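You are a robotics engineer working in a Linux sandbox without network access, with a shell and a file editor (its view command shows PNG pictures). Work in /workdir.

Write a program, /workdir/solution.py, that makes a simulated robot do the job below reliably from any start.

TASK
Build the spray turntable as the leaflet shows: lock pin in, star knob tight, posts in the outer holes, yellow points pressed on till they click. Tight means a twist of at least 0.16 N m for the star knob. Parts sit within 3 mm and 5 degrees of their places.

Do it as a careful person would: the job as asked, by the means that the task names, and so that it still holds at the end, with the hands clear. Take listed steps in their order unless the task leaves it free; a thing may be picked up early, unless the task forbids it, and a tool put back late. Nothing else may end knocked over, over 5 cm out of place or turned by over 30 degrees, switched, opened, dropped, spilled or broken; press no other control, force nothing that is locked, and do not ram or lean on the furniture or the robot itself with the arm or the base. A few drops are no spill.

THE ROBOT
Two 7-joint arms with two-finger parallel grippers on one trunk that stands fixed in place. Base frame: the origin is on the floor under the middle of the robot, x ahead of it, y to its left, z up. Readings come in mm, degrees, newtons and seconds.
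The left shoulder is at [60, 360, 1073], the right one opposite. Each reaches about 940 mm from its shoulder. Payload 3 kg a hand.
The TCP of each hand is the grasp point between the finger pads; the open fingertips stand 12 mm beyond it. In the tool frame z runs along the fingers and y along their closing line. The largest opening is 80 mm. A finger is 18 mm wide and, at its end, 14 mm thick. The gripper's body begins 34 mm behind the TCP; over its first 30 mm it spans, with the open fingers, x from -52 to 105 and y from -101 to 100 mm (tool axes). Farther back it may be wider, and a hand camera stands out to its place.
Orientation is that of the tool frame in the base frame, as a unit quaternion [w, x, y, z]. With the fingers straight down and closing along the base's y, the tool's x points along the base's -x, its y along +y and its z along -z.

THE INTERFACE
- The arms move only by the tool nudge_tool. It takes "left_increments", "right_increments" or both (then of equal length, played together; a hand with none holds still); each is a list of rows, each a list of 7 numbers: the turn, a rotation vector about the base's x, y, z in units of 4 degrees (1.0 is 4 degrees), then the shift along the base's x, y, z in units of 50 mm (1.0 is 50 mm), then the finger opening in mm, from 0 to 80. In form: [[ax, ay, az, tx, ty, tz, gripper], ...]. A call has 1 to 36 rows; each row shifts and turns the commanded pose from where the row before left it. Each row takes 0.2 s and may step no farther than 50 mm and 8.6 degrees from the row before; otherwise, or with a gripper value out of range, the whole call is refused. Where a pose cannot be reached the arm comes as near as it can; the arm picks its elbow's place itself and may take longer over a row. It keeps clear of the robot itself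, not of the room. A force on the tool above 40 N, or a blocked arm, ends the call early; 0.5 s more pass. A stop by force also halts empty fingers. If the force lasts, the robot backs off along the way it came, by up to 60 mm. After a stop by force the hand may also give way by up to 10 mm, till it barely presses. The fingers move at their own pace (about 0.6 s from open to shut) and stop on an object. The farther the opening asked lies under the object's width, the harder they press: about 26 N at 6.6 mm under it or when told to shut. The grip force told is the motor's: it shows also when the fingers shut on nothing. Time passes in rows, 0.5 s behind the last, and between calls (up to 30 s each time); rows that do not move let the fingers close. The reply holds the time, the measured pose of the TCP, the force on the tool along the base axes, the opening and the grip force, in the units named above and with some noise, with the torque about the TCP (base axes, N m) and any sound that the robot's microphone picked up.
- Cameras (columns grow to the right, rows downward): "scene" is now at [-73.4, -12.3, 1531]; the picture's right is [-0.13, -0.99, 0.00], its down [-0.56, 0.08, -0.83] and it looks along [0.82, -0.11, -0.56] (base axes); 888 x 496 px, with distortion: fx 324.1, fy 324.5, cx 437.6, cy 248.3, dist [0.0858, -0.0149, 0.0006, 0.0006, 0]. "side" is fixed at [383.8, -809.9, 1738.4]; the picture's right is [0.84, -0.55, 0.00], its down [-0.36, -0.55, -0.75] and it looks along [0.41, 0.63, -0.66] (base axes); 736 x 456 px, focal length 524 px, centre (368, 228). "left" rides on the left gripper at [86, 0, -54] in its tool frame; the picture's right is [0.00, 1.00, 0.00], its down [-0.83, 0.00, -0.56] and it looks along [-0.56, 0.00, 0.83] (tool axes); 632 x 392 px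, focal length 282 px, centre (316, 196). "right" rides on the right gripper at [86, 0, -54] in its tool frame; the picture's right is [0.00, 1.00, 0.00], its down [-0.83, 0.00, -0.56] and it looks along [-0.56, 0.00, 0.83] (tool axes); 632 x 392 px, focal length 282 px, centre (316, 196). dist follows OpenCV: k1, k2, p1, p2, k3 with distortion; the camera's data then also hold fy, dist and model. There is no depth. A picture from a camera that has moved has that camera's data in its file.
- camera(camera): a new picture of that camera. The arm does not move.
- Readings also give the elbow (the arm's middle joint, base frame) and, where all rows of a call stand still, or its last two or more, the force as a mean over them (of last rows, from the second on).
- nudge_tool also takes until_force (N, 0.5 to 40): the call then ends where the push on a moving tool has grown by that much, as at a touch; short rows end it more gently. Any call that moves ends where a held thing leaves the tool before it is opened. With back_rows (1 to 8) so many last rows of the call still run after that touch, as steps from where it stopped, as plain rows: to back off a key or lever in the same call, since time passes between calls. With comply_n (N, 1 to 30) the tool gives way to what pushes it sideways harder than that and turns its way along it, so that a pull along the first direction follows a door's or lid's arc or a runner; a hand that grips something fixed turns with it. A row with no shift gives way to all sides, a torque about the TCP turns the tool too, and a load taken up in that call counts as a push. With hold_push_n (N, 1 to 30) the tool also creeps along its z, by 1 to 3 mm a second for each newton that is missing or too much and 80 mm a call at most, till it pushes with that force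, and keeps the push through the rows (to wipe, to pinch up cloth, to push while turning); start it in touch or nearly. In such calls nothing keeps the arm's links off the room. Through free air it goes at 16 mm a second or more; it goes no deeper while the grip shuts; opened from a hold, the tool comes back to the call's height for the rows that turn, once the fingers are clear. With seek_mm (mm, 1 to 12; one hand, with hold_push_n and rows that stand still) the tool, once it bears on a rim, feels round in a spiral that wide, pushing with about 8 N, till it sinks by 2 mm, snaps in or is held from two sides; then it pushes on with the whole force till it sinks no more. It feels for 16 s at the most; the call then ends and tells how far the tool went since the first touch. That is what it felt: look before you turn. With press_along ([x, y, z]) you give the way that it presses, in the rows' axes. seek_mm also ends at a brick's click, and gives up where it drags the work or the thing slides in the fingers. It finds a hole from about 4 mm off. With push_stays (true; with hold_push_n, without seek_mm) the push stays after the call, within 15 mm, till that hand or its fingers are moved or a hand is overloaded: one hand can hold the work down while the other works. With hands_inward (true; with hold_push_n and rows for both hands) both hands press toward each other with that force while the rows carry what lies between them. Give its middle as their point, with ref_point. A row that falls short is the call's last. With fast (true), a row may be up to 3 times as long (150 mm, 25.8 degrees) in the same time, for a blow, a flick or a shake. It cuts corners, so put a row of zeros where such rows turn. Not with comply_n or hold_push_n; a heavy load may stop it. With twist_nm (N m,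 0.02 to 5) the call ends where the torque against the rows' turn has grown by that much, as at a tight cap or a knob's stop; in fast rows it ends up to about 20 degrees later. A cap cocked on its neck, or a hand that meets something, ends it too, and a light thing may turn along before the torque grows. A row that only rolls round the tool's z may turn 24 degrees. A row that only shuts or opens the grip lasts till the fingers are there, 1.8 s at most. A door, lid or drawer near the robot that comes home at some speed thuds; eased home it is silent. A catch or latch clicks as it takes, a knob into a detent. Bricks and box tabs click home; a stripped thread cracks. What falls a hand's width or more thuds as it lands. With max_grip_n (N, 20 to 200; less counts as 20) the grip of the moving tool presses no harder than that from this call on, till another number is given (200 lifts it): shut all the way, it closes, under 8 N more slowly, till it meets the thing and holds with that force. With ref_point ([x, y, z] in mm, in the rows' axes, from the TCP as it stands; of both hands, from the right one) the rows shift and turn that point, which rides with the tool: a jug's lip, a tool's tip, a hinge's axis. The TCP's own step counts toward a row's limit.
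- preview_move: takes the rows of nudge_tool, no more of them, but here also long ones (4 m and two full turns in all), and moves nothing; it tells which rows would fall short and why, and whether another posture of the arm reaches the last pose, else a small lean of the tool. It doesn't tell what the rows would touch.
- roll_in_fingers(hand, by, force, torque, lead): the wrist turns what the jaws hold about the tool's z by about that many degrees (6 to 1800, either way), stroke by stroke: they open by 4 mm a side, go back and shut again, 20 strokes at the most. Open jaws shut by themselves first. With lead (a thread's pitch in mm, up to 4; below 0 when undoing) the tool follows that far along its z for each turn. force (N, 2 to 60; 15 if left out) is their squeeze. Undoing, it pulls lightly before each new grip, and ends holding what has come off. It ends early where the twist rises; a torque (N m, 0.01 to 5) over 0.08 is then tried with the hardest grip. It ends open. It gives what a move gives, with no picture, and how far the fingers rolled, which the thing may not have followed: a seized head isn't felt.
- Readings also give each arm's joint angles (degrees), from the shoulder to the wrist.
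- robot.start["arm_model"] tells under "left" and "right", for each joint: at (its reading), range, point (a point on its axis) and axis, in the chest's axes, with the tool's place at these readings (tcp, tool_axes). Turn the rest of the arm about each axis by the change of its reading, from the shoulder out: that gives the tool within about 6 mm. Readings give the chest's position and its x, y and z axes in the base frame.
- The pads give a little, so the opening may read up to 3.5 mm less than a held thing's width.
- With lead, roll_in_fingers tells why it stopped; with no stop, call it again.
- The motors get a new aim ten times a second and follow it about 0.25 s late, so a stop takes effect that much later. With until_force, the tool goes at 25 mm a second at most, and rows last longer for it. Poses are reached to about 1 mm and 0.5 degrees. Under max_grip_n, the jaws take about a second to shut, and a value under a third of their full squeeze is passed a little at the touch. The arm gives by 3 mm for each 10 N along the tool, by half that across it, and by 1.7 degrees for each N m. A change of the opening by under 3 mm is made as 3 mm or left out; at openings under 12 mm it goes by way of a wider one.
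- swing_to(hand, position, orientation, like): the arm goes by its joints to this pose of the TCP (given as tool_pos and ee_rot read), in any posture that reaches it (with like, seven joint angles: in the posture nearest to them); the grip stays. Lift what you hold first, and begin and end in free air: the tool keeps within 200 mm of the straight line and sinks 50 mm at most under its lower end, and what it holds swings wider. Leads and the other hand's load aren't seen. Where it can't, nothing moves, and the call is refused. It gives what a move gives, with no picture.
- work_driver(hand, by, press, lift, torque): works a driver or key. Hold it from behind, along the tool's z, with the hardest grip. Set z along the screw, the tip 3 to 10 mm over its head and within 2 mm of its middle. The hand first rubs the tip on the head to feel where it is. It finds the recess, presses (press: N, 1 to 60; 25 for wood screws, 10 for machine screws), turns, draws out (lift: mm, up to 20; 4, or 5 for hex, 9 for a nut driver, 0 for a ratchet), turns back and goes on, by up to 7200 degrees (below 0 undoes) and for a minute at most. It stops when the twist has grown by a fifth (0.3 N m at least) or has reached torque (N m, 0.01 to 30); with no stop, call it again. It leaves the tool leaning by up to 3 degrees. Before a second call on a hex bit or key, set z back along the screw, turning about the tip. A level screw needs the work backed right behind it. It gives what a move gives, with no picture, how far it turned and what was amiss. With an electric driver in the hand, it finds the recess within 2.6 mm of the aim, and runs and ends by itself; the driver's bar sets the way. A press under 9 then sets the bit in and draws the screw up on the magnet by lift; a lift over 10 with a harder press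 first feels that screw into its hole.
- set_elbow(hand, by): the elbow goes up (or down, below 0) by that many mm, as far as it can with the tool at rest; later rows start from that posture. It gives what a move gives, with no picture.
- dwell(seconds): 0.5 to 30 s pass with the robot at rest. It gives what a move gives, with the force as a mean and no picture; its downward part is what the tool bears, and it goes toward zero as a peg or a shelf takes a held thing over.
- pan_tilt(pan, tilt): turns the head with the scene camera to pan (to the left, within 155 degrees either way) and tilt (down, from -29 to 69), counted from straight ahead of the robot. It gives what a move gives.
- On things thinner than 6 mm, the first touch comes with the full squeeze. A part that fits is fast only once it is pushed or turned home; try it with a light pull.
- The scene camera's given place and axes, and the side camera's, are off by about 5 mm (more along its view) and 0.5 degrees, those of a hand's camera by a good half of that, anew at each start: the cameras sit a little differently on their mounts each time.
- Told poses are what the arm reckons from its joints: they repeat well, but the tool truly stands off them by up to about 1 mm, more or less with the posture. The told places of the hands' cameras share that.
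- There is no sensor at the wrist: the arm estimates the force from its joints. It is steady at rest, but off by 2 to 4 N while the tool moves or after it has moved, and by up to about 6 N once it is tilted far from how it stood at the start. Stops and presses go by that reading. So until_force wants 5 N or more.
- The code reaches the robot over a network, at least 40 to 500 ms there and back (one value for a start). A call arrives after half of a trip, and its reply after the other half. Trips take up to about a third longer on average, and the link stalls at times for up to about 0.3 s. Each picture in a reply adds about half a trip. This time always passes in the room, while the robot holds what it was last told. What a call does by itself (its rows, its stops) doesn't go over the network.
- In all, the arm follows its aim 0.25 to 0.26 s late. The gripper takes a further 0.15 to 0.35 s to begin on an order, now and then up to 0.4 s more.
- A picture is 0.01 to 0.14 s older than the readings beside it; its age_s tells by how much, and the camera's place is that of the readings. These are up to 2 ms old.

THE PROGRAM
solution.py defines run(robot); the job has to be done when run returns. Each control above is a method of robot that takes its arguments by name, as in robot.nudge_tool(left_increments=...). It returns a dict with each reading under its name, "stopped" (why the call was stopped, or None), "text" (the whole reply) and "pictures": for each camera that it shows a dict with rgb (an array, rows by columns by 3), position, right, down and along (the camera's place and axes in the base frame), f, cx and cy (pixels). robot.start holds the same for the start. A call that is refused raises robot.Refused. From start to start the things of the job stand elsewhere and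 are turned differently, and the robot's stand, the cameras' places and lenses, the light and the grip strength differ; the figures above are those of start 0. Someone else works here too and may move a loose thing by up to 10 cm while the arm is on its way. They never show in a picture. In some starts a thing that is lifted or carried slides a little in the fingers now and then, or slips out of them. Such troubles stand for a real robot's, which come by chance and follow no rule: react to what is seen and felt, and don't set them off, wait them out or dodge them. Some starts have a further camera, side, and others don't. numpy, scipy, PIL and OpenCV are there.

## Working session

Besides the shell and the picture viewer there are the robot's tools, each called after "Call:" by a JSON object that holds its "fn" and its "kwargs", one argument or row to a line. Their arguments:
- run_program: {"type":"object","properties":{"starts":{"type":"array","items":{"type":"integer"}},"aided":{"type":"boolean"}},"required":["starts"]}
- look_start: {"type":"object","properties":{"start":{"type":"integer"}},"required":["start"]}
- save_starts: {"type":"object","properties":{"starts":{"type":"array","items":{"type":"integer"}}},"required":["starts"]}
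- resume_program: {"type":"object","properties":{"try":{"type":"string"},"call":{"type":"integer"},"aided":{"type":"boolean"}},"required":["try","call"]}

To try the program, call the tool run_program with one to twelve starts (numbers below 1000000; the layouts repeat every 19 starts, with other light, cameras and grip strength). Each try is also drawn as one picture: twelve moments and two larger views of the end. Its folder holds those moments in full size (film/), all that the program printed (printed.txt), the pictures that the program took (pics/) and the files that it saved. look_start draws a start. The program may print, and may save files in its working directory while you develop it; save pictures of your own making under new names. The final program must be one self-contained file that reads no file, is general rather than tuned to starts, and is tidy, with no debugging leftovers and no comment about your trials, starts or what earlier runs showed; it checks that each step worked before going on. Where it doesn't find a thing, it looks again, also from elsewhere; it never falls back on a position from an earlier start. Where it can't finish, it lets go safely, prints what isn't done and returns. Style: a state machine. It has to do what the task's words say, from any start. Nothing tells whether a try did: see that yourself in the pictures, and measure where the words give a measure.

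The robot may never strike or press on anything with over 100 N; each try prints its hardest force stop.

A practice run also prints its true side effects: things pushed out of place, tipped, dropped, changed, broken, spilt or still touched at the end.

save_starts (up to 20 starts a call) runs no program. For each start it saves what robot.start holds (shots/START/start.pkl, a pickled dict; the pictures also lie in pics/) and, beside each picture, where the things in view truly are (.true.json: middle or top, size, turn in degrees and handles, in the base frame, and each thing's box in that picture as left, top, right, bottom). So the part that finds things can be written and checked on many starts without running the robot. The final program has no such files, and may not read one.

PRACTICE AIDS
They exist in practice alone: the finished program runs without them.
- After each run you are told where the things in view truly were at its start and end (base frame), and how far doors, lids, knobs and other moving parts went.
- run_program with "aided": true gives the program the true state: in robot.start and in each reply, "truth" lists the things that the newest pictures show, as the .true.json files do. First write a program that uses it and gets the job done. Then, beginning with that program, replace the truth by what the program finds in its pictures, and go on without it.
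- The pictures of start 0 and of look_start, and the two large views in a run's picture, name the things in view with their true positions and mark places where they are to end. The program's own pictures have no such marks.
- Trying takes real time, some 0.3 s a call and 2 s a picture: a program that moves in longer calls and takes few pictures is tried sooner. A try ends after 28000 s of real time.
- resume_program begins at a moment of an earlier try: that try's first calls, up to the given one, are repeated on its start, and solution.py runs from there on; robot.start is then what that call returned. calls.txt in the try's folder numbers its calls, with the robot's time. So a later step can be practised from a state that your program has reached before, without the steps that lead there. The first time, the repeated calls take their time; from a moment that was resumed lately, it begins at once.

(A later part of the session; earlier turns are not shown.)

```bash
        views = self.look_around(carry(self.base.pose, 90 * UP), (-50, 0, 50), 290)
        for step in self.steps if self.inspections < 3 else ():
            if step.kind in (POST, CONE):
                pose, share = refine(views, step.kind.shape, step.final, (2, 2, 1, 1, 1, 1), self.things([step.part]))
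                print(f"inspect {step.name}: {(pose - step.final)[:3, 3].round(1)} {share:.2f}")
                if share < self.SEEN or not alike(step.kind, pose, step.final, 5, 6):
                    print(f"{step.name}: it is not seen there any more")
                    for undone in [step] + [other for other in self.steps if other.host is step]:
                        undone.part.local, undone.part.host, undone.part = undone.part.pose, None, None
                    self.step = step
                    return self.survey
        return self.finish

    def finish(self):
        """Lets go of anything still held, on whatever lies under it, and draws the hands back."""
        for arm in self.arms:
            if arm.load:
                arm.load = 0.0
                arm.glide(raised(arm.aim, self.base.pose[2, 3] - arm.aim[2, 3]), 3.0, until_force=8)
                arm.open(arm.width + LET_GO_BY)
            self.park(arm)


def run(robot):
    Job(robot).run()
E
python3 - <<'E'
exec(open('/workdir/dev/ed.py').read())
edit('src/30_kit.py',[('''        return self.host.part.pose @ self.seat
''','''        return self.host.part.pose @ self.seat

    @property
    def home(self):
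        """Where the part ends up on its host; for the knob that is at the end of the thread."""
        return shift(z=KNOB_HOME) if self.kind is KNOB else self.seat

    @property
    def final(self):
        return self.host.part.pose @ self.home

    def holds(self, pose, height):
        """Whether a part in this pose sits in its seat, by no more than the height above it."""
        offset = carry(pose, self.kind.middle) - carry(self.final, self.kind.middle)
        upright = lean_of(pose) < 8 if self.kind is KNOB else alike(self.kind, pose, self.final, 99, 9)
        return upright and np.linalg.norm(offset[:2]) < 3.5 and -3 < offset[2] < height
''')])
edit('src/47_search.py',[('''        if found.score < self.SURE:
            return None
        self.accept(kind, found)
        return found
''','''        return found if found.score > (self.LIKELY if free else self.SURE) else None
'''),
('''    def best_sheets(self, point):
        seeing = [sheet for sheet in self.sheets if sheet.read(point[None], sheet.likeness)[1][0]]
''','''    def shows(self, point):
        """Whether two pictures show a point of the robot's frame, and its surroundings, in the open."""
        around = carry(inverse(self.bench), point) + [(0, 0, 5), (20, 0, 5), (-20, 0, 5), (0, 20, 5), (0, -20, 5)]
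        return sum(sheet.read(around, sheet.tops * 0)[1].all() for sheet in self.sheets) > 1

    def best_sheets(self, point):
        seeing = [sheet for sheet in self.sheets if sheet.read(point[None], sheet.likeness)[1][0]]
''')])
edit('dev/build.py',[('inspect recover finish','inspect recover put_away drag finish')])
edit('dev/tail.py',[("self.mounting)","m.mounting)"),("if name == 'choose' and self.part is not None:","if name == 'choose' and self.part is not None and r == self.approach:"),
("""'    %s %s lean %.0f %s' % (p.kind.name, carry(inverse(self.base.pose) @ p.pose, p.kind.middle), lean_of(p.pose), _err(spy, p.kind, p.pose)) for p in self.parts if p.host is None)""",
 """'    %s %s lean %.0f %s' % (p.kind.name, carry(inverse(self.base.pose) @ p.pose, p.kind.middle), lean_of(p.pose), _err(spy, p.kind, p.pose)) for p in self.parts if p.host is None and p not in old)
            msg += '\\n  SEARCH ' + '; '.join('%s %.2f' % (n, f.score) for n, _, f in DEBUG) + ' missing ' + str([k.name for k in KINDS if self.missing(k)]); DEBUG.clear()"""),
("        if name == 'choose': _dump(self)\n","        if name in ('choose', 'survey'): _dump(self, name)\n        old = list(self.parts)\n"),
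("def _dump(j):","def _dump(j, name):"),("'surveys': j.surveys}","'surveys': j.surveys, 'state': name, 'spot': j.spot, 'step': j.step and j.steps.index(j.step), 'secured': [s.secured for s in j.steps]}"),
("open('s%03d.pkl' % j.robot.n, 'wb'))","open('%s%03d.pkl' % ('s' if name == 'choose' else 'u', j.robot.n), 'wb'))"),
("j.surveys = d['surveys']","j.surveys = d['surveys']; j.spot = d.get('spot'); j.step = None if d.get('step') is None else j.steps[d['step']]\n    for s, c in zip(j.steps, d.get('secured', ())): s.secured = c\n    return d.get('state', 'choose')"),
("_load(job, RESUME); spy.n = int(RESUME[-7:-4]); job.find_base = job.choose","job.find_base = getattr(job, _load(job, RESUME)); spy.n = int(_os.path.basename(RESUME)[1:-4])"),
("    job.run()","    import io, contextlib\n    job.run()"),
])
E
cat > dev/t2.py <<'E'
exec(open('/workdir/dev/lib.py').read())
class R: pass
def setup(st):
    r=R(); r.start=pickle.load(open('/workdir/shots/%d/start.pkl'%st,'rb')); j=Job(r); B=true_base(st)
    j.base=Part(BASE,B); j.steps=leaflet_steps(j.base); j.parts=[j.base]+[Part(k,p) for k,p in true_parts(B)]
    j.stands=[(p.kind.stand,raised(p.pose,-p.kind.raised)) for p in j.parts if p.kind.stand]
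    for a in j.arms: a.fee=0
    return j
d=lambda T:'%4.0f/%2.0f'%(yaw_and_lean(T)[0],np.linalg.norm(yaw_and_lean(T)[1]))
if __name__=='__main__' and 'NORUN' not in globals():
  for st in map(int,sys.argv[1:]):
    j=setup(st); print('start',st)
    while any(s.part is None for s in j.steps):
        t0=time.time(); r=j.choose(); m=j.move
        if r!=j.approach: print(j.step.name,r.__name__); break
        print('  %-26s %-5s %4.1f'%(j.step.name,m.arm.name,m.cost),m.grip[:3,3].round(1),d(m.source@m.grip),'->',d(m.goal@m.grip),'' if m.mounting else 'DETOUR %s'%carry(inverse(j.base.pose),m.goal[:3,3]),'drop %.0f'%(m.goal-j.step.place)[2,3] if m.mounting else '','%.1fs'%(time.time()-t0))
        j.part.local=m.goal
        if m.mounting: j.mount(j.step,j.part,j.step.final)
E
python3 dev/t2.py 11
```

```text
start 11
roller 1 in its fork drag
```

```bash
cd /workdir && wc -l src/* && cat src/55_plan.py
```

```text
  104 src/10_geometry.py
  156 src/20_shape.py
  236 src/30_kit.py
   36 src/35_hand.py
  135 src/40_vision.py
   97 src/45_finding.py
  239 src/47_search.py
  121 src/50_room.py
  153 src/55_plan.py
  108 src/60_arm.py
  471 src/70_job.py
 1856 total
# ----------------------------------------------------------------------------
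# Choosing a grasp that suits both where a part lies and where it has to go
# ----------------------------------------------------------------------------

OPEN_BY, LET_GO_BY = 14, 9
LOOK_FROM = 45.0
STROKE = 60


@dataclass
class Move:
    """The tool stands at grip in the part's frame; the part goes from source to goal, its seat if mounting."""
    cost: float
    arm: "Arm" = None
    grip: np.ndarray = None
    source: np.ndarray = None
    goal: np.ndarray = None
    opening: float = 80.0
    mounting: bool = True


@functools.lru_cache(maxsize=None)
def grips_of(kind):
    """Poses of the tool in the part's frame, each with what it costs in firmness."""
    hand = hand_points(min(80, kind.width + LET_GO_BY), 0.5, 3)
    heights = np.arange(*kind.waist, 0.25)
    grips = []
    for (cost, hold), tilt, back in itertools.product(kind.holds, range(-80, 81, 10), (0, 3, 5.5, 8)):
        grip = hold @ turn(y=tilt) @ DOWN @ shift(z=-back)
        x, _, z = carry(inverse(grip), hold[:3, 3] * (1, 1, 0) + heights[:, None] * UP).T
        firm, slight = (np.mean((np.abs(x) < 8) & (-5 < z) & (z < tip)) * np.ptp(kind.waist) for tip in (6.6, 10.5))
        if slight > 1 and not kind.shape.contains(carry(grip, hand)).any():
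            weakness = 1 - min(1, firm / min(8, 0.9 * np.ptp(kind.waist)))
            grips.append((cost + back / 4 + abs(tilt) / 100 + 9 * weakness ** 2, grip))
    return sorted(grips, key=lambda grip: grip[0])


def stand_costs(room, reach, tools, opening, rise):
    """What it costs to have the open hand at each of these poses, and to rise from there."""
    level = room.bench[2, 3]
    costs = np.maximum(reach.strain(tools, level), reach.strain(raised(tools, rise), level))
    costs += OUT_OF_REACH * (np.abs(tools[:, 2, 1]) > 0.4) + 8 * tools[:, 2, 1] ** 2
    for finger_margin, body_margin, penalty in ((0.5, 2.5, OUT_OF_REACH), (1.5, 5, 1.2), (3, 10, 0.5)):
        open_to = np.flatnonzero(costs < OUT_OF_REACH)
        points = hand_points(min(80, opening), finger_margin, body_margin)
        costs[open_to] += penalty * (room.lift(tools[open_to], points) > 0)
    return costs


def best_source(room, reach, kind, pose, grip):
    """The cost of taking a part, the best of its like poses, and the opening to come with."""
    poses = pose @ np.array(kind.spins)
    for extra, opening in ((0, kind.width + OPEN_BY), (2, kind.width + OPEN_BY / 2)):
        costs = stand_costs(room, reach, poses @ grip, opening, LOOK_FROM) + extra
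        if costs.min() < OUT_OF_REACH:
            break
    return costs.min(), poses[costs.argmin()], min(80, opening)


def best_goal(room, reach, kind, place, grip, mounting):
    """The best of the part's like poses at a place; a seat may be missed by as much as the part may drop."""
    options = []
    for drop in np.linspace(0, kind.drop, 7) if mounting and kind.drop else (0,):
        poses = raised(place, drop) @ np.array(kind.spins)
        rise = kind.lead + 15 - drop if mounting else 20
        strokes = (0, -STROKE / 2, -STROKE) if mounting and kind is KNOB else (0,)
        costs = np.max([stand_costs(room, reach, poses @ turn(z=stroke) @ grip, kind.width + LET_GO_BY, rise)
                        for stroke in strokes], axis=0)
        options.append((costs.min() + 2 * drop / max(kind.drop, 1), poses[costs.argmin()]))
    return min(options, key=lambda option: option[0])


def free_places(room, kind, rests):
    """Poses in which a part could lie on bare spots of the board, to either side of the base."""
    reach = np.abs(kind.shape.corners() - kind.middle)[:, 1:].max() + 25
    pad = np.array([(x, y, 1) for x in np.arange(-reach, reach, 4) for y in np.arange(-reach, reach, 4)])
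    for side in (1, -1):
        spots = [shift(x, y * side) for x in range(-80, 121, 20) for y in range(160, 401, 20)]
        spots = room.bench @ np.array(sorted(spots, key=lambda spot: gap(spot, shift(-20, 230 * side))))
        bare = spots[room.lift(spots, pad, padded=True) < 0]
        bare = list(bare[:1]) + [spot for spot in bare if gap(spot, bare[0]) > 70][:1]
        for spot, rest in itertools.product(bare, rests):
            for yaw in (0,) if abs(rest[2, 2]) > 0.99 and kind.is_round else range(0, 360, 90):
                place = spot @ turn(z=yaw) @ rest
                if room.lift(raised(place, 7), kind.shape.skin(6, 6), padded=True)[0] < 0.5:
                    yield place


class Planner:
    """Plans for one part, which is left out of the room."""
    DEAR, DETOUR = 8.0, 3.0

    def __init__(self, arms, room, kind):
        self.arms, self.room, self.kind = arms, room, kind
        self.sources, self.goals = {}, {}

    def direct(self, pose, place, mounting, limit=OUT_OF_REACH):
        """The cheapest move from a pose to a place; its arm is None if none is under the limit."""
        best = Move(limit)
        for (cost, grip), arm in itertools.product(grips_of(self.kind), self.arms):
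            cost += arm.fee
            taking_key, placing_key = ((arm.name, id(grip), end.tobytes()) for end in (pose, place))
            if cost + self.goals.get(placing_key, (0,))[0] >= best.cost:
                continue
            if taking_key not in self.sources:
                self.sources[taking_key] = best_source(self.room, arm.reach, self.kind, pose, grip)
            taking, source, opening = self.sources[taking_key]
            if cost + taking >= best.cost:
                continue
            if placing_key not in self.goals:
                self.goals[placing_key] = best_goal(self.room, arm.reach, self.kind, place, grip, mounting)
            placing, goal = self.goals[placing_key]
            if cost + taking + placing < best.cost:
                best = Move(cost + taking + placing, arm, grip, source, goal, opening, mounting)
        return best

    def to_seat(self, pose, seat):
        """The move to the seat, or the first of two by way of the board; the cost is that of both."""
        best = self.direct(pose, seat, True)
        for place in free_places(self.room, self.kind, self.kind.rests[:2]) if best.cost > self.DEAR else ():
            first = self.direct(pose, place, False, best.cost - self.DETOUR)
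            if first.arm:
                second = self.direct(place, seat, True, best.cost - self.DETOUR - first.cost)
                if second.arm:
                    best = first
                    best.cost += self.DETOUR + second.cost
        return best

    def drag(self, pose):
        """A way to draw a hemmed-in part into the open under the shut fingers: the arm and the tool's two ends."""
        room, kind = self.room, self.kind
        skin = carry(pose, kind.shape.skin(0, 2))
        top = skin[skin[:, 2] > skin[:, 2].max() - 0.8].mean(0)
        crowd = cv2.GaussianBlur(np.minimum(room.heights, 60), (0, 0), 16)
        hand, options = hand_points(0, 1.5, 5), []
        for angle in range(0, 360, 30):
            way = [shift(*toward(angle) * length) for length in (0, 10, 20, 30, 40)]
            blocked = np.maximum(room.lift(way[1:], skin[::7]) - 2, 0).sum() / 4
            end = (carry(inverse(room.bench) @ way[-1], top)[:2] - room.CORNER) / room.CELL
            cost = blocked + crowd[tuple(np.clip(end, 0, np.array(room.COUNT) - 1).astype(int))] / 2
            options.append((cost + 30 * (1 - on_board(carry(inverse(room.bench) @ way[-1], top))), way))
        leans = [(0, 0)] + [lean * toward(a) for lean in (20, 40) for a in range(0, 360, 45)]
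        tools = np.array([leaning(yaw, lean) for yaw in range(0, 360, 30) for lean in leans])
        tips = (tools[:, :3, :3] @ hand_points(0, 0, 0).T)
        lowest = tips[:, 2] < tips[:, 2].min(1, keepdims=True) + 0.5
        tools[:, :3, 3] = top - (tips * lowest[:, None]).sum(2) / lowest.sum(1, keepdims=True)
        best = (OUT_OF_REACH, None, None, None)
        for (cost, way), arm in itertools.product(sorted(options, key=lambda option: option[0])[:4], self.arms):
            costs = cost + arm.fee + np.max([arm.reach.strain(step @ tools, room.bench[2, 3]) for step in way[::4]], axis=0)
            for i in np.argsort(costs):
                if costs[i] < best[0] and room.lift(np.array(way) @ tools[i], hand).max() < 0:
                    best = (costs[i], arm, tools[i], way[-1] @ tools[i])
        return best[1:]
```

```bash
cd /workdir && cat src/30_kit.py && cat dev/t2.py
```

```text
# ----------------------------------------------------------------------------
# The kit. The base's frame lies on the board under the spindle, with the red
# socket at 225 degrees; the parts' frames have z along their holes or axles.
# ----------------------------------------------------------------------------

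DOWN = turn(y=180)
SAME = np.eye(4)
SOCKET = turn(z=225) @ shift(73)
BASE_RADIUS, BASE_TOP = 95.0, 16.0
THREAD_PITCH, THREAD_START, KNOB_HOME = 1.25, 94.0, 86.0


def base_shape():
    shape = Shape().round([(95, 4), (95, 14.2), (94.4, BASE_TOP)], rings=(2,))
    side = [(11, 16), (11, 40.7), (5.2, 40.7), (3.3, 38), (3.3, 29.5)]
    cheek = side + [(-y, z) for y, z in side[::-1]]
    for angle, xs in itertools.product(range(0, 360, 90), ((50.5, 55.5), (68.5, 73.5))):
        at = turn(z=angle)
        for x in xs:
            shape.loop([(x, y, z) for y, z in cheek], at)
        for y, z in cheek:
            shape.line((xs[0], y, z), (xs[1], y, z), at)
        shape.box(xs, (-11, 11), (16, 29.5), at, False)
        shape.box(xs, (4, 11), (16, 40.7), at, False).box(xs, (-11, -4), (16, 40.7), at, False)
    shape.round([(6, 16), (6, 80)], rings=(0,)).round([(4, 80), (4, 96), (3.2, 97.4)], rings=(2,))
    shape.round([(9, 16), (9, 40.3)], rings=(0, 1), at=SOCKET).ring(4.2, 40.5, SOCKET)
    return shape.loop([(60.7, -23.2, 16.2), (75, -23.2, 16.2), (75, 23.2, 16.2), (60.7, 23.2, 16.2)], turn(z=135))


def platter_shape():
    shape = Shape().round([(80, 0), (80, 8)], rings=(0, 1)).box((-26, 26), (-26, 26), (8, 18)).ring(11.4, 18)
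    for x, y in itertools.product(((13, 26), (-26, -13)), ((10.5, 26), (-26, -10.5))):
        shape.box(x, y, (18, 35.7))
    for at in (turn(z=45), turn(z=225)):
        notch = [(80, -4.4, 8), (67.6, -4.4, 8), (67.6, 4.4, 8), (80, 4.4, 8)]
        for a, b in zip(notch, notch[1:]):
            shape.line(a, b, at)
    return shape


def bar_shape(length, width, holes, notch, web):
    """An arm of the cross; between its halves only the web (from z, to z) is left."""
    shape, half = Shape(), width / 2
    for at in (SAME, turn(z=180)):
        shape.box((notch, length / 2), (-half, half), (0, 18), at, False)
        cut = [(0, web[0]), (notch, web[0]), (notch, 0)] if web[0] else [(0, 0)]
        top = [(notch, 18), (notch, web[1]), (0, web[1])] if web[1] < 18 else [(0, 18)]
        side = cut + [(length / 2, 0), (length / 2, 18)] + top
        for y, (a, b) in itertools.product((-half, half), zip(side, side[1:])):
            shape.line((a[0], y, a[1]), (b[0], y, b[1]), at)
        for x, z in side[1:-1]:
            shape.line((x, -half, z), (x, half, z), at)
        for x in holes:
            shape.ring(4.2, 18, at @ shift(x)).ring(4.2, 0, at @ shift(x))
    return shape.box((-notch, notch), (-half, half), web, edges=False).ring(6.3, web[1]).ring(6.3, web[0])


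def knob_shape():
    shape = Shape().round([(10, 0), (10, 14)], rings=(0,))
    rim = [toward(a) * (18 + 1.8 * math.cos(math.radians(6 * a))) for a in range(0, 360, 6)]
    for z in (14, 26.8):
        shape.loop([p + UP * z for p in rim])
    for angle in (0, 60, 120):
        lobes = [(19.8, -2), (19.8, 2), (14, 8), (-14, 8), (-19.8, 2), (-19.8, -2), (-14, -8), (14, -8)]
        shape.prism(lobes, (14, 26.8), turn(z=angle))
    return shape


def block(half, height):
    return Shape().box((-half, half), (-half, half), (0, height))


def turns(step):
    return [turn(z=a) for a in range(0, 360, step)]


def both_ways(spins, middle):
    return spins + [spin @ shift(z=middle) @ turn(y=180) @ shift(z=-middle) for spin in spins]


@dataclass(eq=False)
class Kind:
    """A sort of part.

    holds are (cost, frame): a tool may point down the frame's z and close along its y, on the
    waist (from z, to z). spins turn the part into itself; doubts hardly change its outline.
    It can lie at its leans. lead is the way from its first touch to its seat; the hand may stop
    by slack short of that seat, or let it go by drop above it. It is handed out on a stand, raised.
    """
    name: str
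    shape: Shape
    colour: str
    width: float
    waist: tuple
    holds: list
    spins: list
    leans: tuple
    lead: float
    slack: float = 2.5
    drop: float = 0.0
    stand: Shape = None
    raised: float = 0.0
    doubts: list = field(default_factory=grid)

    def __post_init__(self):
        poses = [turn(x=lean) for lean in self.leans]
        self.rests = [raised(pose, -carry(pose, self.shape.corners())[:, 2].min()) for pose in poses]
        self.middle = (self.shape.corners().min(0) + self.shape.corners().max(0)) / 2
        self.size = np.linalg.norm(self.shape.corners() - self.middle, axis=1).max()
        self.is_round = len(self.spins) > 12


def alike(kind, a, b, distance, degrees):
    """Whether two poses of a part differ by no more than this, apart from turns into itself."""
    cosine = max(np.trace(a[:3, :3].T @ b[:3, :3] @ spin[:3, :3]) - 1 for spin in kind.spins) / 2
    near = np.linalg.norm(carry(a, kind.middle) - carry(b, kind.middle)) <= distance
    return near and cosine >= math.cos(math.radians(degrees))


def heights(costs):
    return [(cost, shift(z=z)) for z, cost in costs.items()]


def along_bar():
    return [(x / 20 + z / 6 - 4.4, shift(x, 0, z)) for x in (42, 55, 70) for z in (14, 17)]


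BASE = Kind("base", base_shape(), "blue", 0, (0, 0), [], [SAME], (0,), lead=0)
ROLLER = Kind(
    "roller", Shape().round([(13.2, -6), (14, -5.2), (14, 5.2), (13.2, 6)], rings=(1, 2))
    .round([(2.2, -15), (2.85, -14.4), (2.85, 14.4), (2.2, 15)], rings=(0, 3)),
    "white", 28, (-5.2, 5.2), [(0, turn(y=90))], both_ways(turns(10), 0), (90, 39.3), lead=23, slack=4)
BUSHING = Kind(
    "bushing", Shape().round([(10.3, 0), (10.8, 0.5), (10.8, 39.5), (10.3, 40)], rings=(1, 2)).ring(6.1, 40).ring(6.1, 0),
    "bronze", 22, (0.5, 39.5), heights({40: 0, 35: 0.3, 28: 1, 20: 1.5}), both_ways(turns(15), 20), (0, 90),
    lead=81, drop=25)
PLATTER = Kind(
    "platter", platter_shape(), "steel", 52, (8, 35.7),
    [(cost, shift(z=z) @ turn(z=a)) for z, cost in ((22, 0), (25, 0.3)) for a in (0, 90)], turns(180), (0,),
    lead=51, slack=3.5, doubts=grid(rz=range(0, 180, 6)))
PIN = Kind(
    "lock pin", Shape().round([(2.2, 0), (3.7, 4), (3.7, 30)], rings=(0,))
    .round([(8.9, 30), (8.9, 44.2), (7.2, 46)], rings=(0, 2)),
    "red", 18, (30, 44.2), heights({43: 0, 38: 0.3, 33: 1}), turns(15), (100, 90, 180),
    lead=30, stand=block(14, 31), raised=1)
LONG_ARM = Kind(
    "long arm", bar_shape(300, 24, (95, 132), 10.5, (0, 9)), "beech", 24, (0, 18), along_bar(), turns(180), (0, 90, 180),
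    lead=33, doubts=grid(x=range(-140, 141, 7)))
SHORT_ARM = Kind(
    "short arm", bar_shape(220, 20, (60, 94), 12.5, (9, 18)), "walnut", 20, (0, 18), along_bar(), turns(180), (0, 90, 180),
    lead=33, doubts=grid(x=range(-49, 50, 7)))
WASHER = Kind(
    "washer", Shape().round([(14.4, 0), (14.8, 0.4), (14.8, 3.6), (14.4, 4)], rings=(1, 2)).ring(4.2, 4).ring(4.2, 0),
    "steel", 30, (0.4, 3.6), heights({7: 0, 9.7: 1.5}), both_ways(turns(15), 2), (0,),
    lead=15, drop=9, stand=block(8, 7), raised=7)
KNOB = Kind(
    "star knob", knob_shape(), "black", 36, (14, 26.8), heights({23: 0, 20: 0.3}), turns(60), (0, 62, 90, 180),
    lead=4, slack=2, doubts=grid(rz=range(0, 60, 15)))
POST = Kind(
    "post", Shape().round([(2.7, 0), (3.9, 2), (3.9, 14)]).round([(9.85, 14.2), (9.85, 34.4), (8.5, 35.8)], rings=(0, 1))
    .round([(3.9, 35.8), (3.9, 41.5), (2.8, 44)], rings=(2,)),
    "black", 20, (14.2, 34.4), heights({29: 0, 32: 0.5, 25: 0.3, 21: 0.6}), turns(15), (90,),
    lead=14, slack=1.8, stand=block(14, 15), raised=1)
CONE = Kind(
    "point", Shape().round([(12, 0), (12, 12.8), (0.9, 34)], rings=(0,)),
    "yellow", 24, (0, 12.8), heights({13: 0, 10: 0.2, 6: 0.6}), turns(15), (0, 90, 117.6), lead=8, slack=3)
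KINDS = (PLATTER, ROLLER, KNOB, POST, CONE, PIN, BUSHING, WASHER, LONG_ARM, SHORT_ARM)


@dataclass(eq=False)
class Part:
    """A thing on the bench; once it is mounted, its pose is counted from its host."""
    kind: Kind
    local: np.ndarray
    host: "Part" = None

    @property
    def pose(self):
        return self.local if self.host is None else self.host.pose @ self.local

    @property
    def middle(self):
        return carry(self.pose, self.kind.middle)


@dataclass(eq=False)
class Step:
    """A picture of the leaflet: a part goes to its seat on the part of an earlier step."""
    name: str
    kind: Kind
    host: "Step"
    seat: np.ndarray
    part: Part = None
    tries: int = 0
    secured: bool = False

    @property
    def place(self):
        return self.host.part.pose @ self.seat

    @property
    def home(self):
        """Where the part ends up on its host; for the knob that is at the end of the thread."""
        return shift(z=KNOB_HOME) if self.kind is KNOB else self.seat

    @property
    def final(self):
        return self.host.part.pose @ self.home

    def holds(self, pose, height):
        """Whether a part in this pose sits in its seat, by no more than the height above it."""
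        offset = carry(pose, self.kind.middle) - carry(self.final, self.kind.middle)
        upright = lean_of(pose) < 8 if self.kind is KNOB else alike(self.kind, pose, self.final, 99, 9)
        return upright and np.linalg.norm(offset[:2]) < 3.5 and -3 < offset[2] < height


def leaflet_steps(base):
    foot = Step("base", BASE, None, SAME, base)
    platter = Step("platter on the bushing", PLATTER, foot, shift(z=46))
    long_arm = Step("long arm in the hub", LONG_ARM, platter, shift(z=18) @ turn(z=90))
    short_arm = Step("short arm in the hub", SHORT_ARM, platter, shift(z=18))
    holes = [(short_arm, 94), (long_arm, 132), (long_arm, -132), (short_arm, -94)]
    posts = [Step(f"post {i + 1} in its outer hole", POST, arm, shift(x, 0, 4)) for i, (arm, x) in enumerate(holes)]
    forks = [turn(z=angle) @ shift(62, 0, 32) @ turn(y=90) for angle in (0, 90, 270, 180)]
    return [
        *(Step(f"roller {i + 1} in its fork", ROLLER, foot, seat) for i, seat in enumerate(forks)),
        Step("bushing on the spindle", BUSHING, foot, shift(z=BASE_TOP)),
        platter,
        Step("lock pin in", PIN, foot, SOCKET @ shift(z=24)),
        long_arm,
        short_arm,
        Step("washer on the spindle", WASHER, foot, shift(z=82)),
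        Step("star knob tight", KNOB, foot, shift(z=THREAD_START)),
        *posts,
        *(Step(f"point {i + 1} clicked on", CONE, post, shift(z=36)) for i, post in enumerate(posts)),
    ]
exec(open('/workdir/dev/lib.py').read())
class R: pass
def setup(st):
    r=R(); r.start=pickle.load(open('/workdir/shots/%d/start.pkl'%st,'rb')); j=Job(r); B=true_base(st)
    j.base=Part(BASE,B); j.steps=leaflet_steps(j.base); j.parts=[j.base]+[Part(k,p) for k,p in true_parts(B)]
    j.stands=[(p.kind.stand,raised(p.pose,-p.kind.raised)) for p in j.parts if p.kind.stand]
    for a in j.arms: a.fee=0
    return j
d=lambda T:'%4.0f/%2.0f'%(yaw_and_lean(T)[0],np.linalg.norm(yaw_and_lean(T)[1]))
if __name__=='__main__' and 'NORUN' not in globals():
  for st in map(int,sys.argv[1:]):
    j=setup(st); print('start',st)
    while any(s.part is None for s in j.steps):
        t0=time.time(); r=j.choose(); m=j.move
        if r!=j.approach: print(j.step.name,r.__name__); break
        print('  %-26s %-5s %4.1f'%(j.step.name,m.arm.name,m.cost),m.grip[:3,3].round(1),d(m.source@m.grip),'->',d(m.goal@m.grip),'' if m.mounting else 'DETOUR %s'%carry(inverse(j.base.pose),m.goal[:3,3]),'drop %.0f'%(m.goal-j.step.place)[2,3] if m.mounting else '','%.1fs'%(time.time()-t0))
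        j.part.local=m.goal
        if m.mounting: j.mount(j.step,j.part,j.step.final)
```

```bash
cd /workdir && cat src/70_job.py
```

```text
# ----------------------------------------------------------------------------
# The job, as a state machine: each state is a method that returns the next one
# ----------------------------------------------------------------------------

class GiveUp(Exception):
    """The job cannot be finished."""


class Job:
    MOST_TRIES, MOST_KNOCKS, MOST_TROUBLES = 14, 4, 40
    SEEN = 0.28

    def __init__(self, robot):
        self.robot = robot
        self.arms = [Arm(robot, "left"), Arm(robot, "right")]
        self.parts, self.stands, self.steps = [], [], leaflet_steps(None)
        self.arm = self.base = None
        self.step = self.part = self.move = None
        self.held = None  # the held part's pose in the tool
        self.seat = self.goal = None  # as the hand's camera last showed them
        self.spot = None  # where trouble last arose
        self.surveys = self.inspections = self.troubles = self.knocks = 0

    def run(self):
        state = self.find_base
        while state:
            try:
                state = state()
            except (Trouble, self.robot.Refused) as trouble:
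                print(f"{state.__name__}: {trouble}")
                self.troubles += 1
                if self.troubles > self.MOST_TROUBLES + 3:
                    break
                state = self.finish if self.troubles > self.MOST_TROUBLES or not self.arm else self.recover
            except GiveUp as reason:
                print(f"giving up: {reason}")
                state = self.finish
        left = [step.name for step in self.steps if step.part is None]
        print("not done: " + "; ".join(left) if left else "the turntable is built")

    # --- what is known of the bench ------------------------------------------

    def things(self, but=()):
        parts = [(part.kind.shape, part.pose) for part in self.parts if part not in but]
        return [(LEAFLET, self.base.pose)] + self.stands + parts

    def room(self, but=()):
        return Room(self.base.pose, self.things(but))

    def loose(self, kind):
        return [part for part in self.parts if part.kind is kind and part.host is None]

    def missing(self, kind):
        return sum(step.kind is kind and step.part is None for step in self.steps) - len(self.loose(kind))

    def mount(self, step, part, place):
        """Counts a step as done; place is its seat as seen together with the part."""
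        turned = 0 if part.kind.is_round else yaw_of(inverse(place) @ part.pose)
        part.host, part.local, step.part = step.host.part, step.home @ turn(z=turned), part

    def sight_host(self, views, host, cargo=()):
        """The host's pose as these pictures show it, or None; its own turn is kept."""
        around = self.things([host, self.part]) + list(cargo)
        starts = grid() if host is self.base or host.kind.is_round else grid(rz=(-1.5, 0, 1.5))
        pose, share = refine(views, host.kind.shape, host.pose, (1, 1, 0.1, 0.01, 0.01, 1), around, starts=starts)
        if share < self.SEEN or gap(pose, host.pose) > 8:
            return None
        if host is not self.base and not host.kind.is_round:
            host.local = host.local @ turn(z=wrap(yaw_of(pose) - yaw_of(host.pose)))
        return pose

    def sight_held(self, view):
        """Updates the held part's pose in the tool; False if it is not seen there."""
        kind, pose = self.part.kind, view.tool @ self.held
        found, share = refine([view], kind.shape, pose, (0.5, 0.5, 0.5, 0.2, 1, 0.2), (), view.tool, (4,) + FINE)
        near, far = grid((-4, 0, 4), z=(-4, 0, 4), ry=(-8, 0, 8)), grid((-8, 0, 8), z=(-6, 0, 6), ry=range(-40, 41, 10))
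        for starts, enough in ((near, 0.7), (far, 0.45)):
            if share < enough:
                slid = refine([view], kind.shape, pose, (5, 0.5, 5, 0.5, 10, 0.5), (), view.tool, starts=starts)
                found, share = slid if slid[1] > 1.15 * share else (found, share)
        if share > self.SEEN:
            self.held = inverse(view.tool) @ found
        return share > self.SEEN

    # --- ways of the arms ----------------------------------------------------

    def park(self, arm):
        spot = arm.reach.shoulder + (330, 0.2 * arm.reach.shoulder[1], 240)
        pose = shift(*spot) @ leaning(heading(spot - arm.reach.shoulder), (0, 0))
        if gap(arm.aim, pose) > 30 and self.base:
            arm.travel(self.room(), pose)
        elif gap(arm.aim, pose) > 30:
            arm.glide(raised(pose, max(arm.aim[2, 3] - pose[2, 3], 0)), 30.0)

    def look_at(self, arm, target, yaw, distance, opening=80):
        room = self.room()
        pose, _ = viewpoints(arm.reach, room, target, yaw, distance)
        arm.travel(room, pose, opening)
        arm.play([], still=1)
        return arm.look()

    def look_around(self, target, yaws, distance):
        """Pictures of a point from these yaws, counted from the base's, by the arm that has it easiest."""
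        room, yaw = self.room(), yaw_of(self.base.pose)
        self.use(min(self.arms, key=lambda arm: arm.fee - (arm is self.arm) / 2 + viewpoints(
            arm.reach, room, target, heading(target - arm.reach.shoulder), distance)[1]))
        return [self.look_at(self.arm, target, yaw + other, distance) for other in yaws]

    def use(self, arm):
        """Makes way for an arm, and before its first work finds how its camera sits."""
        if arm is not self.arm:
            self.park(self.arms[1 - self.arms.index(arm)])
            self.arm = arm
        if arm.mount is None:
            target = carry(self.base.pose, 25 * UP)
            out = heading(target - arm.reach.shoulder)
            plan = ((0, 320, 80), (65, 240, 80), (0, 230, 30), (-65, 240, 55))
            shots = [(self.look_at(arm, target, out + yaw, far, opening), arm.width) for yaw, far, opening in plan]
            mount, pose, share = calibrate(shots, self.base.pose)
            if share < self.SEEN:
                raise Trouble("the hand's camera does not show the base where it was expected")
            if all(other.mount is None for other in self.arms):
                self.base.local = pose
            arm.mount, arm.fee = mount, 0.0

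    # --- states: finding -----------------------------------------------------

    def find_base(self):
        def pictures():
            yield from self.robot.start["pictures"].values()
            for arm in self.arms:
                self.park(arm)
            for pan, tilt in itertools.product((0, -40, 40, -80, 80), (35, 55)):
                self.robot.pan_tilt(pan=pan, tilt=tilt)
                yield self.robot.camera(camera="scene")["pictures"]["scene"]

        found = next(filter(None, (spot_base(View(picture)) for picture in pictures())), None)
        if found is None:
            raise GiveUp("the blue base is nowhere in view")
        self.base = Part(BASE, found[0])
        self.parts, self.steps = [self.base], leaflet_steps(self.base)
        return self.survey

    def survey(self):
        """Looks for the loose parts: round the spot of the last trouble, else over the whole board."""
        sway = (0, 25, -25, 45, -45)[self.surveys % 5]
        self.surveys += 1
        spot, self.spot, self.part = self.spot, None, None
        views = [] if spot is None else self.look_around(spot, (sway / 2 - 55, sway / 2, sway / 2 + 55), 250)
        for side in (1, -1) if spot is None else ():
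            spots = [(50, 320, -20), (-30, 310, 0), (0, 230, 25)] + [(0, 70, -30), (-40, 70, 40)] * (self.surveys > 1)
            for x, y, yaw in spots:
                views += self.look_around(carry(self.base.pose, (x, y * side, 10)), [yaw * side + sway], 280)
        self.recognise(views)
        lost = any(self.missing(kind) for kind in KINDS)
        return self.survey if lost and (spot is not None or self.surveys == 1) else self.choose

    def recognise(self, views):
        """Brings the list of loose parts up to date."""
        before = [part for part in self.parts if part is not self.base and part.host is None]
        search = Search(views, self.base.pose, self.things(before))
        for part in before:
            found = search.confirm(part.kind, part.pose) if search.shows(part.middle) else Find(1.0, part.pose)
            if found:
                part.local = found.pose
                search.accept(part.kind, found)
            else:
                self.parts.remove(part)
        for kind in KINDS:
            finds = []
            if self.missing(kind) and self.step and self.step.kind is kind and self.step.part is None:
                finds = [found for found in [search.confirm(kind, self.step.final, free=True)] if found]
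                for found in finds:
                    search.accept(kind, found)
            for found in finds + search.find(kind, self.missing(kind) - len(finds)):
                self.parts.append(Part(kind, found.pose))
                stand = raised(found.pose, -kind.raised)
                if found.on_stand and all(gap(stand, other) > 15 for _, other in self.stands):
                    self.stands.append((kind.stand, stand))

    def choose(self):
        """Takes the next step of the leaflet and plans a move for it."""
        self.part = self.held = None
        self.step = step = next((step for step in self.steps if step.part is None), None)
        if step is None:
            return self.inspect
        step.tries, self.knocks = step.tries + 1, 0
        if step.tries > self.MOST_TRIES:
            raise GiveUp(f"{step.name} did not work in {self.MOST_TRIES} tries")
        options = []
        for part in self.loose(step.kind):
            planner = Planner(self.arms, self.room([part]), part.kind)
            to_secure = step.kind in (KNOB, CONE) and not step.secured
            if not to_secure and step.holds(part.pose, 2.5):
                self.mount(step, part, step.final)
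                return self.choose
            if to_secure and step.holds(part.pose, 11):
                self.part, self.move = part, planner.direct(part.pose, part.pose, True)
                return self.approach if self.move.arm else self.survey
            in_the_way = gap(part.pose, self.base.pose) < BASE_RADIUS + 20
            options.append((planner.direct(part.pose, step.place, True).cost - 30 * in_the_way, part, planner))
        for _, self.part, planner in sorted(options, key=lambda option: option[0]):
            self.move = planner.to_seat(self.part.pose, step.place)
            if self.move.arm:
                return self.approach
        return self.drag if options else self.survey

    # --- states: bringing a part to its seat -----------------------------------

    def approach(self):
        """Looks at the part once more from just above it."""
        arm, part, move = self.move.arm, self.part, self.move
        self.use(arm)
        part.local, self.seat = move.source, self.step.place
        if move.mounting and part.kind is PLATTER:
            arm.travel(self.room(), raised(move.goal @ move.grip, part.kind.lead + 10), move.opening)
            host = self.sight_host([arm.look()], self.base, [(part.kind.shape, part.pose)])
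            self.seat = self.seat if host is None else host @ self.step.seat
        arm.travel(self.room(), raised(part.pose @ move.grip, LOOK_FROM), move.opening)
        pose, share = refine([arm.look()], part.kind.shape, part.pose, LEVEL, self.things([part]),
                             starts=grid((-3, 0, 3), (-3, 0, 3)))
        if share < self.SEEN + 0.07:
            raise Trouble(f"the {part.kind.name} is not where it was")
        part.local = pose
        return self.grasp

    def grasp(self):
        arm, part = self.arm, self.part
        tool = part.pose @ self.move.grip
        arm.settle(raised(tool, arm.aim[2, 3] - tool[2, 3]), 0.7)
        for force in (9, 12):
            if not arm.glide(raised(tool, 0.5), 4.0, until_force=force):
                break
        if arm.tool[2, 3] - tool[2, 3] > 3.5:
            raise Trouble("the fingers met something on the way down")
        arm.settle(raised(tool, max(arm.aim[2, 3] - tool[2, 3] - 0.5, 0)), 0.5)
        arm.shut(part.kind.width)
        self.held = inverse(self.move.grip)
        if part.kind in (KNOB, CONE) and self.step.holds(part.pose, 11):
            return self.tighten if part.kind is KNOB else self.click
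        return self.carry

    def carry(self):
        arm, kind = self.arm, self.part.kind
        cargo = carry(self.held, kind.shape.skin(10, 6))
        arm.glide(raised(arm.aim, 12), 4.0)
        arm.travel(self.room([self.part]), self.move.goal @ inverse(self.held), cargo=cargo)
        return self.align if self.move.mounting else self.set_down

    def align(self):
        """Sees the part in the fingers and its seat in one picture, and brings the one over the other."""
        arm, kind, step, move = self.arm, self.part.kind, self.step, self.move
        for _ in range(4):
            view = arm.look()
            if not self.sight_held(view):
                raise Trouble(f"the {kind.name} is not seen in the fingers")
            slid = move.grip @ self.held
            if np.linalg.norm(slid[:3, 3]) > 4 or np.linalg.norm(rotation_between(SAME, slid)) > 6:
                move.grip = inverse(self.held)
                cost, move.goal = best_goal(self.room([self.part]), arm.reach, kind, step.place, move.grip, True)
                if cost >= OUT_OF_REACH:
                    raise Trouble(f"the {kind.name} has slid too far in the fingers")
                return self.carry
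            relative, host = inverse(step.place) @ move.goal, None
            if kind is not PLATTER:
                host = self.sight_host([view], step.host.part, [(kind.shape, view.tool @ self.held)])
            self.seat = self.seat if host is None else host @ step.seat
            self.goal = self.seat @ relative
            over = raised(self.goal, self.seat[2, 3] + kind.lead + 6 - self.goal[2, 3]) @ inverse(self.held)
            if gap(arm.tool, over) < 3 and np.linalg.norm(rotation_between(arm.tool, over)) < 3:
                across = (0, -1.2, 1.2, -2.2, 2.2)[self.knocks] * unit(over[:3, 0] * (1, 1, 0))
                arm.settle(shift(*across) @ over)
                return self.insert
            arm.settle(raised(over, 4), 0.7)
        raise Trouble(f"the {kind.name} does not come to rest over its seat")

    def insert(self):
        """Lowers the part until it touches; where that is too early, feels for the way in."""
        arm, kind = self.arm, self.part.kind
        level = (self.goal @ inverse(self.held))[2, 3]
        drop = self.goal[2, 3] - self.seat[2, 3]
        for force, beyond in ((8, 3), (13, 5)):
            arm.glide(raised(arm.aim, level - arm.aim[2, 3] - beyond * (drop < 0.5)), 1.6, until_force=force)
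            short = arm.tool[2, 3] - level
            if short < kind.slack or abs(short + drop - kind.lead) < 2.5:
                break
        if short > kind.slack:
            arm.play([], still=3, hold_push_n=10, seek_mm=3, press_along=[0, 0, -1])
        self.sight_held(arm.look())
        short = (arm.tool @ self.held)[2, 3] - self.goal[2, 3]
        if short < kind.slack + 1:
            return {KNOB: self.tighten, CONE: self.click}.get(kind, self.release)
        print(f"the {kind.name} stopped {short:.1f} mm short of its seat")
        arm.glide(raised(arm.aim, max(kind.lead + 10 - drop - short, 5)), 5.0)
        self.knocks += 1
        if self.knocks > self.MOST_KNOCKS:
            raise Trouble(f"the {kind.name} does not go home")
        return self.align

    def tighten(self):
        """Screws the knob down, stroke by stroke, until it resists with well over the twist asked for."""
        arm, room = self.arm, self.room([self.part])
        knob, grip = arm.aim @ self.held, inverse(self.held)
        to_go = 360 * (knob[2, 3] - self.step.final[2, 3]) / THREAD_PITCH
        angles = np.arange(-240, 121, 10)
        tools = np.array([nudged(knob, 0, 0, 0, angle) @ grip for angle in angles])
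        easy = stand_costs(room, arm.reach, tools, KNOB.width + OPEN_BY, 0) < OUT_OF_REACH
        low = max([angle for angle in angles[~easy] if angle < 0], default=-250) + 10
        high = min([angle for angle in angles[~easy] if angle > 0], default=130) - 10
        high = max(high, 0) // STROKE * STROKE
        low = max(-STROKE * max(-low // STROKE, 1), high - 240)
        angle = turned = 0.0

        def way(start, end, sink):
            along = np.linspace(start, end, math.ceil(abs(end - start) / (6 if sink else 8.4)) + 1)[1:]
            return [nudged(knob, 0, 0, -THREAD_PITCH / 360 * (turned + sink * (start - a)), a) @ grip for a in along]

        for _ in range(120):
            stop = arm.play(way(angle, min(low, angle - 20), 1), still=1, twist_nm=0.35)
            reached = angle - 130 + wrap(yaw_of(arm.tool @ self.held) - yaw_of(knob) - angle + 130)
            turned += angle - reached
            loaded = arm.reading("wrist_torque")[2]
            arm.open(KNOB.width + OPEN_BY)
            twisting = arm.reading("wrist_torque")[2] - loaded
            print(f"stroke to {reached:.0f}, turned {turned:.0f} of {to_go:.0f}, twist {twisting:.2f}, {stop}")
            if stop and angle - reached < 25 and twisting > 0.28:
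                print(f"the knob holds against {twisting:.2f} N m")
                self.step.secured = turned > to_go - 900
                return self.release
            if turned > to_go + 1200:
                break
            angle = reached + (high + 10 - reached) // STROKE * STROKE
            arm.play(way(reached, angle, 0), still=1)
            arm.shut(KNOB.width)
        raise Trouble("the knob does not get tight")

    def click(self):
        """Presses the point on until it snaps."""
        arm = self.arm
        arm.play([], still=2)
        rest = arm.reading("contact_force")[2]
        for _ in range(16):
            arm.glide(raised(arm.aim, -2), still=2)
            self.step.secured = arm.heard("snap")
            if self.step.secured or arm.reading("contact_force")[2] - rest > 31:
                break
        arm.glide(arm.tool, 4.0)
        if not self.step.secured:
            print("the point did not click")
        return self.release

    def set_down(self):
        arm = self.arm
        planned = self.held
        self.sight_held(arm.look())
        tool = self.move.goal @ inverse(self.held)
        if self.room([self.part]).lift(tool, hand_points(round(arm.width), 0, 3))[0] > 0:
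            tool = self.move.goal @ inverse(planned)
        arm.settle(raised(tool, 14), 1.0)
        arm.glide(raised(tool, -4), 1.6, until_force=7)
        self.move.goal = arm.tool @ self.held
        return self.release

    def release(self):
        arm, part = self.arm, self.part
        part.local = self.move.goal
        if arm.load:
            arm.open(arm.width + LET_GO_BY + 1)
        self.held = None
        arm.glide(raised(arm.aim, 15), 5.0)
        arm.glide(raised(arm.aim, LOOK_FROM - 20), still=2)
        if self.move.mounting:
            return self.verify
        self.spot = part.middle
        return self.survey

    def verify(self):
        """Checks in a picture that the part sits in its seat."""
        part, step = self.part, self.step
        views = [self.arm.look()]
        host = self.sight_host(views, step.host.part, [(part.kind.shape, step.final)])
        place = step.final if host is None else host @ step.home
        around = [(shape, place @ inverse(step.final) @ pose) for shape, pose in self.things([part])]
        pose, share = refine(views, part.kind.shape, place, (0.3, 0.3, 2, 1, 1, 3), around, place,
                             starts=part.kind.doubts if part.kind is KNOB else grid())
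        part.local = step.final @ inverse(place) @ pose
        print(f"{step.name}: off by {(part.pose - step.final)[:3, 3].round(1)}, share {share:.2f}")
        if share < self.SEEN + 0.07 or not step.holds(part.pose, 2.5) or part.kind in (KNOB, CONE) and not step.secured:
            self.parts.remove(part)
            raise Trouble(f"the {part.kind.name} is not seen to be home")
        self.mount(step, part, step.final)
        return self.choose

    # --- states: trouble and the end -------------------------------------------

    def recover(self):
        """Frees the hand after trouble, and has the bench looked at again."""
        arm, part = self.arm, self.part
        on_thread = part is not None and part.kind is KNOB and self.held is not None and self.step.holds(
            arm.tool @ self.held, 9)
        if arm.load and not on_thread:
            return self.put_away
        if part is not None:
            self.spot = part.middle if self.held is None else arm.tool[:3, 3]
            self.spot = np.r_[self.spot[:2], self.base.pose[2, 3] + 20]
            if self.held is not None and part in self.parts:
                self.parts.remove(part)
        self.part = self.held = None
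        if arm.opening == 0:
            arm.open(arm.width + LET_GO_BY)
        arm.glide(raised(arm.aim, 40), 6.0, until_force=15)
        return self.survey

    def put_away(self):
        """Plans to lay a held part on the board, as it should lie if the hand can do that."""
        arm, kind, room = self.arm, self.part.kind, self.room([self.part])
        grip, now = inverse(self.held), arm.tool @ self.held
        now[:3, 3] = 0
        as_it_is = raised(now, -carry(now, kind.shape.corners())[:, 2].min())
        options = []
        for penalty, rests in ((0, kind.rests[:1]), (8, [as_it_is]), (16, [raised(as_it_is, 6)])):
            for place in free_places(room, kind, rests):
                cost, goal = best_goal(room, arm.reach, kind, place, grip, False)
                options.append((cost + penalty, goal))
        goal = min(options, key=lambda option: option[0], default=(0, arm.tool @ self.held))[1]
        self.move = Move(0.0, arm, grip, None, goal, mounting=False)
        return self.carry

    def drag(self):
        """Draws a part that no grasp suits into the open, under the tips of the shut fingers."""
        part = self.part
        arm, start, end = Planner(self.arms, self.room([part]), part.kind).drag(part.pose)
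        print(f"no grasp suits the {part.kind.name} as it lies")
        self.spot = part.middle
        if arm:
            self.use(arm)
            arm.travel(self.room(), raised(start, 15), 0)
            arm.settle(raised(start, 8), 0.7)
            arm.glide(raised(start, -4), 1.0, until_force=6)
            arm.glide(raised(end, arm.aim[2, 3] - end[2, 3] - 1.5), 3.0, until_force=15)
            arm.glide(raised(arm.aim, 30), 6.0)
        return self.survey

    def inspect(self):
        """Looks the finished turntable over; a part that is not in its seat is looked for and put on again."""
        self.inspections += 1
        views = self.look_around(carry(self.base.pose, 90 * UP), (-50, 0, 50), 290)
        for step in self.steps if self.inspections < 3 else ():
            if step.kind in (POST, CONE):
                pose, share = refine(views, step.kind.shape, step.final, (2, 2, 1, 1, 1, 1), self.things([step.part]))
                print(f"inspect {step.name}: {(pose - step.final)[:3, 3].round(1)} {share:.2f}")
                if share < self.SEEN or not alike(step.kind, pose, step.final, 5, 6):
                    print(f"{step.name}: it is not seen there any more")
                    for undone in [step] + [other for other in self.steps if other.host is step]:
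                        undone.part.local, undone.part.host, undone.part = undone.part.pose, None, None
                    self.step = step
                    return self.survey
        return self.finish

    def finish(self):
        """Lets go of anything still held, on whatever lies under it, and draws the hands back."""
        for arm in self.arms:
            if arm.load:
                arm.load = 0.0
                arm.glide(raised(arm.aim, self.base.pose[2, 3] - arm.aim[2, 3]), 3.0, until_force=8)
                arm.open(arm.width + LET_GO_BY)
            self.park(arm)


def run(robot):
    Job(robot).run()
```

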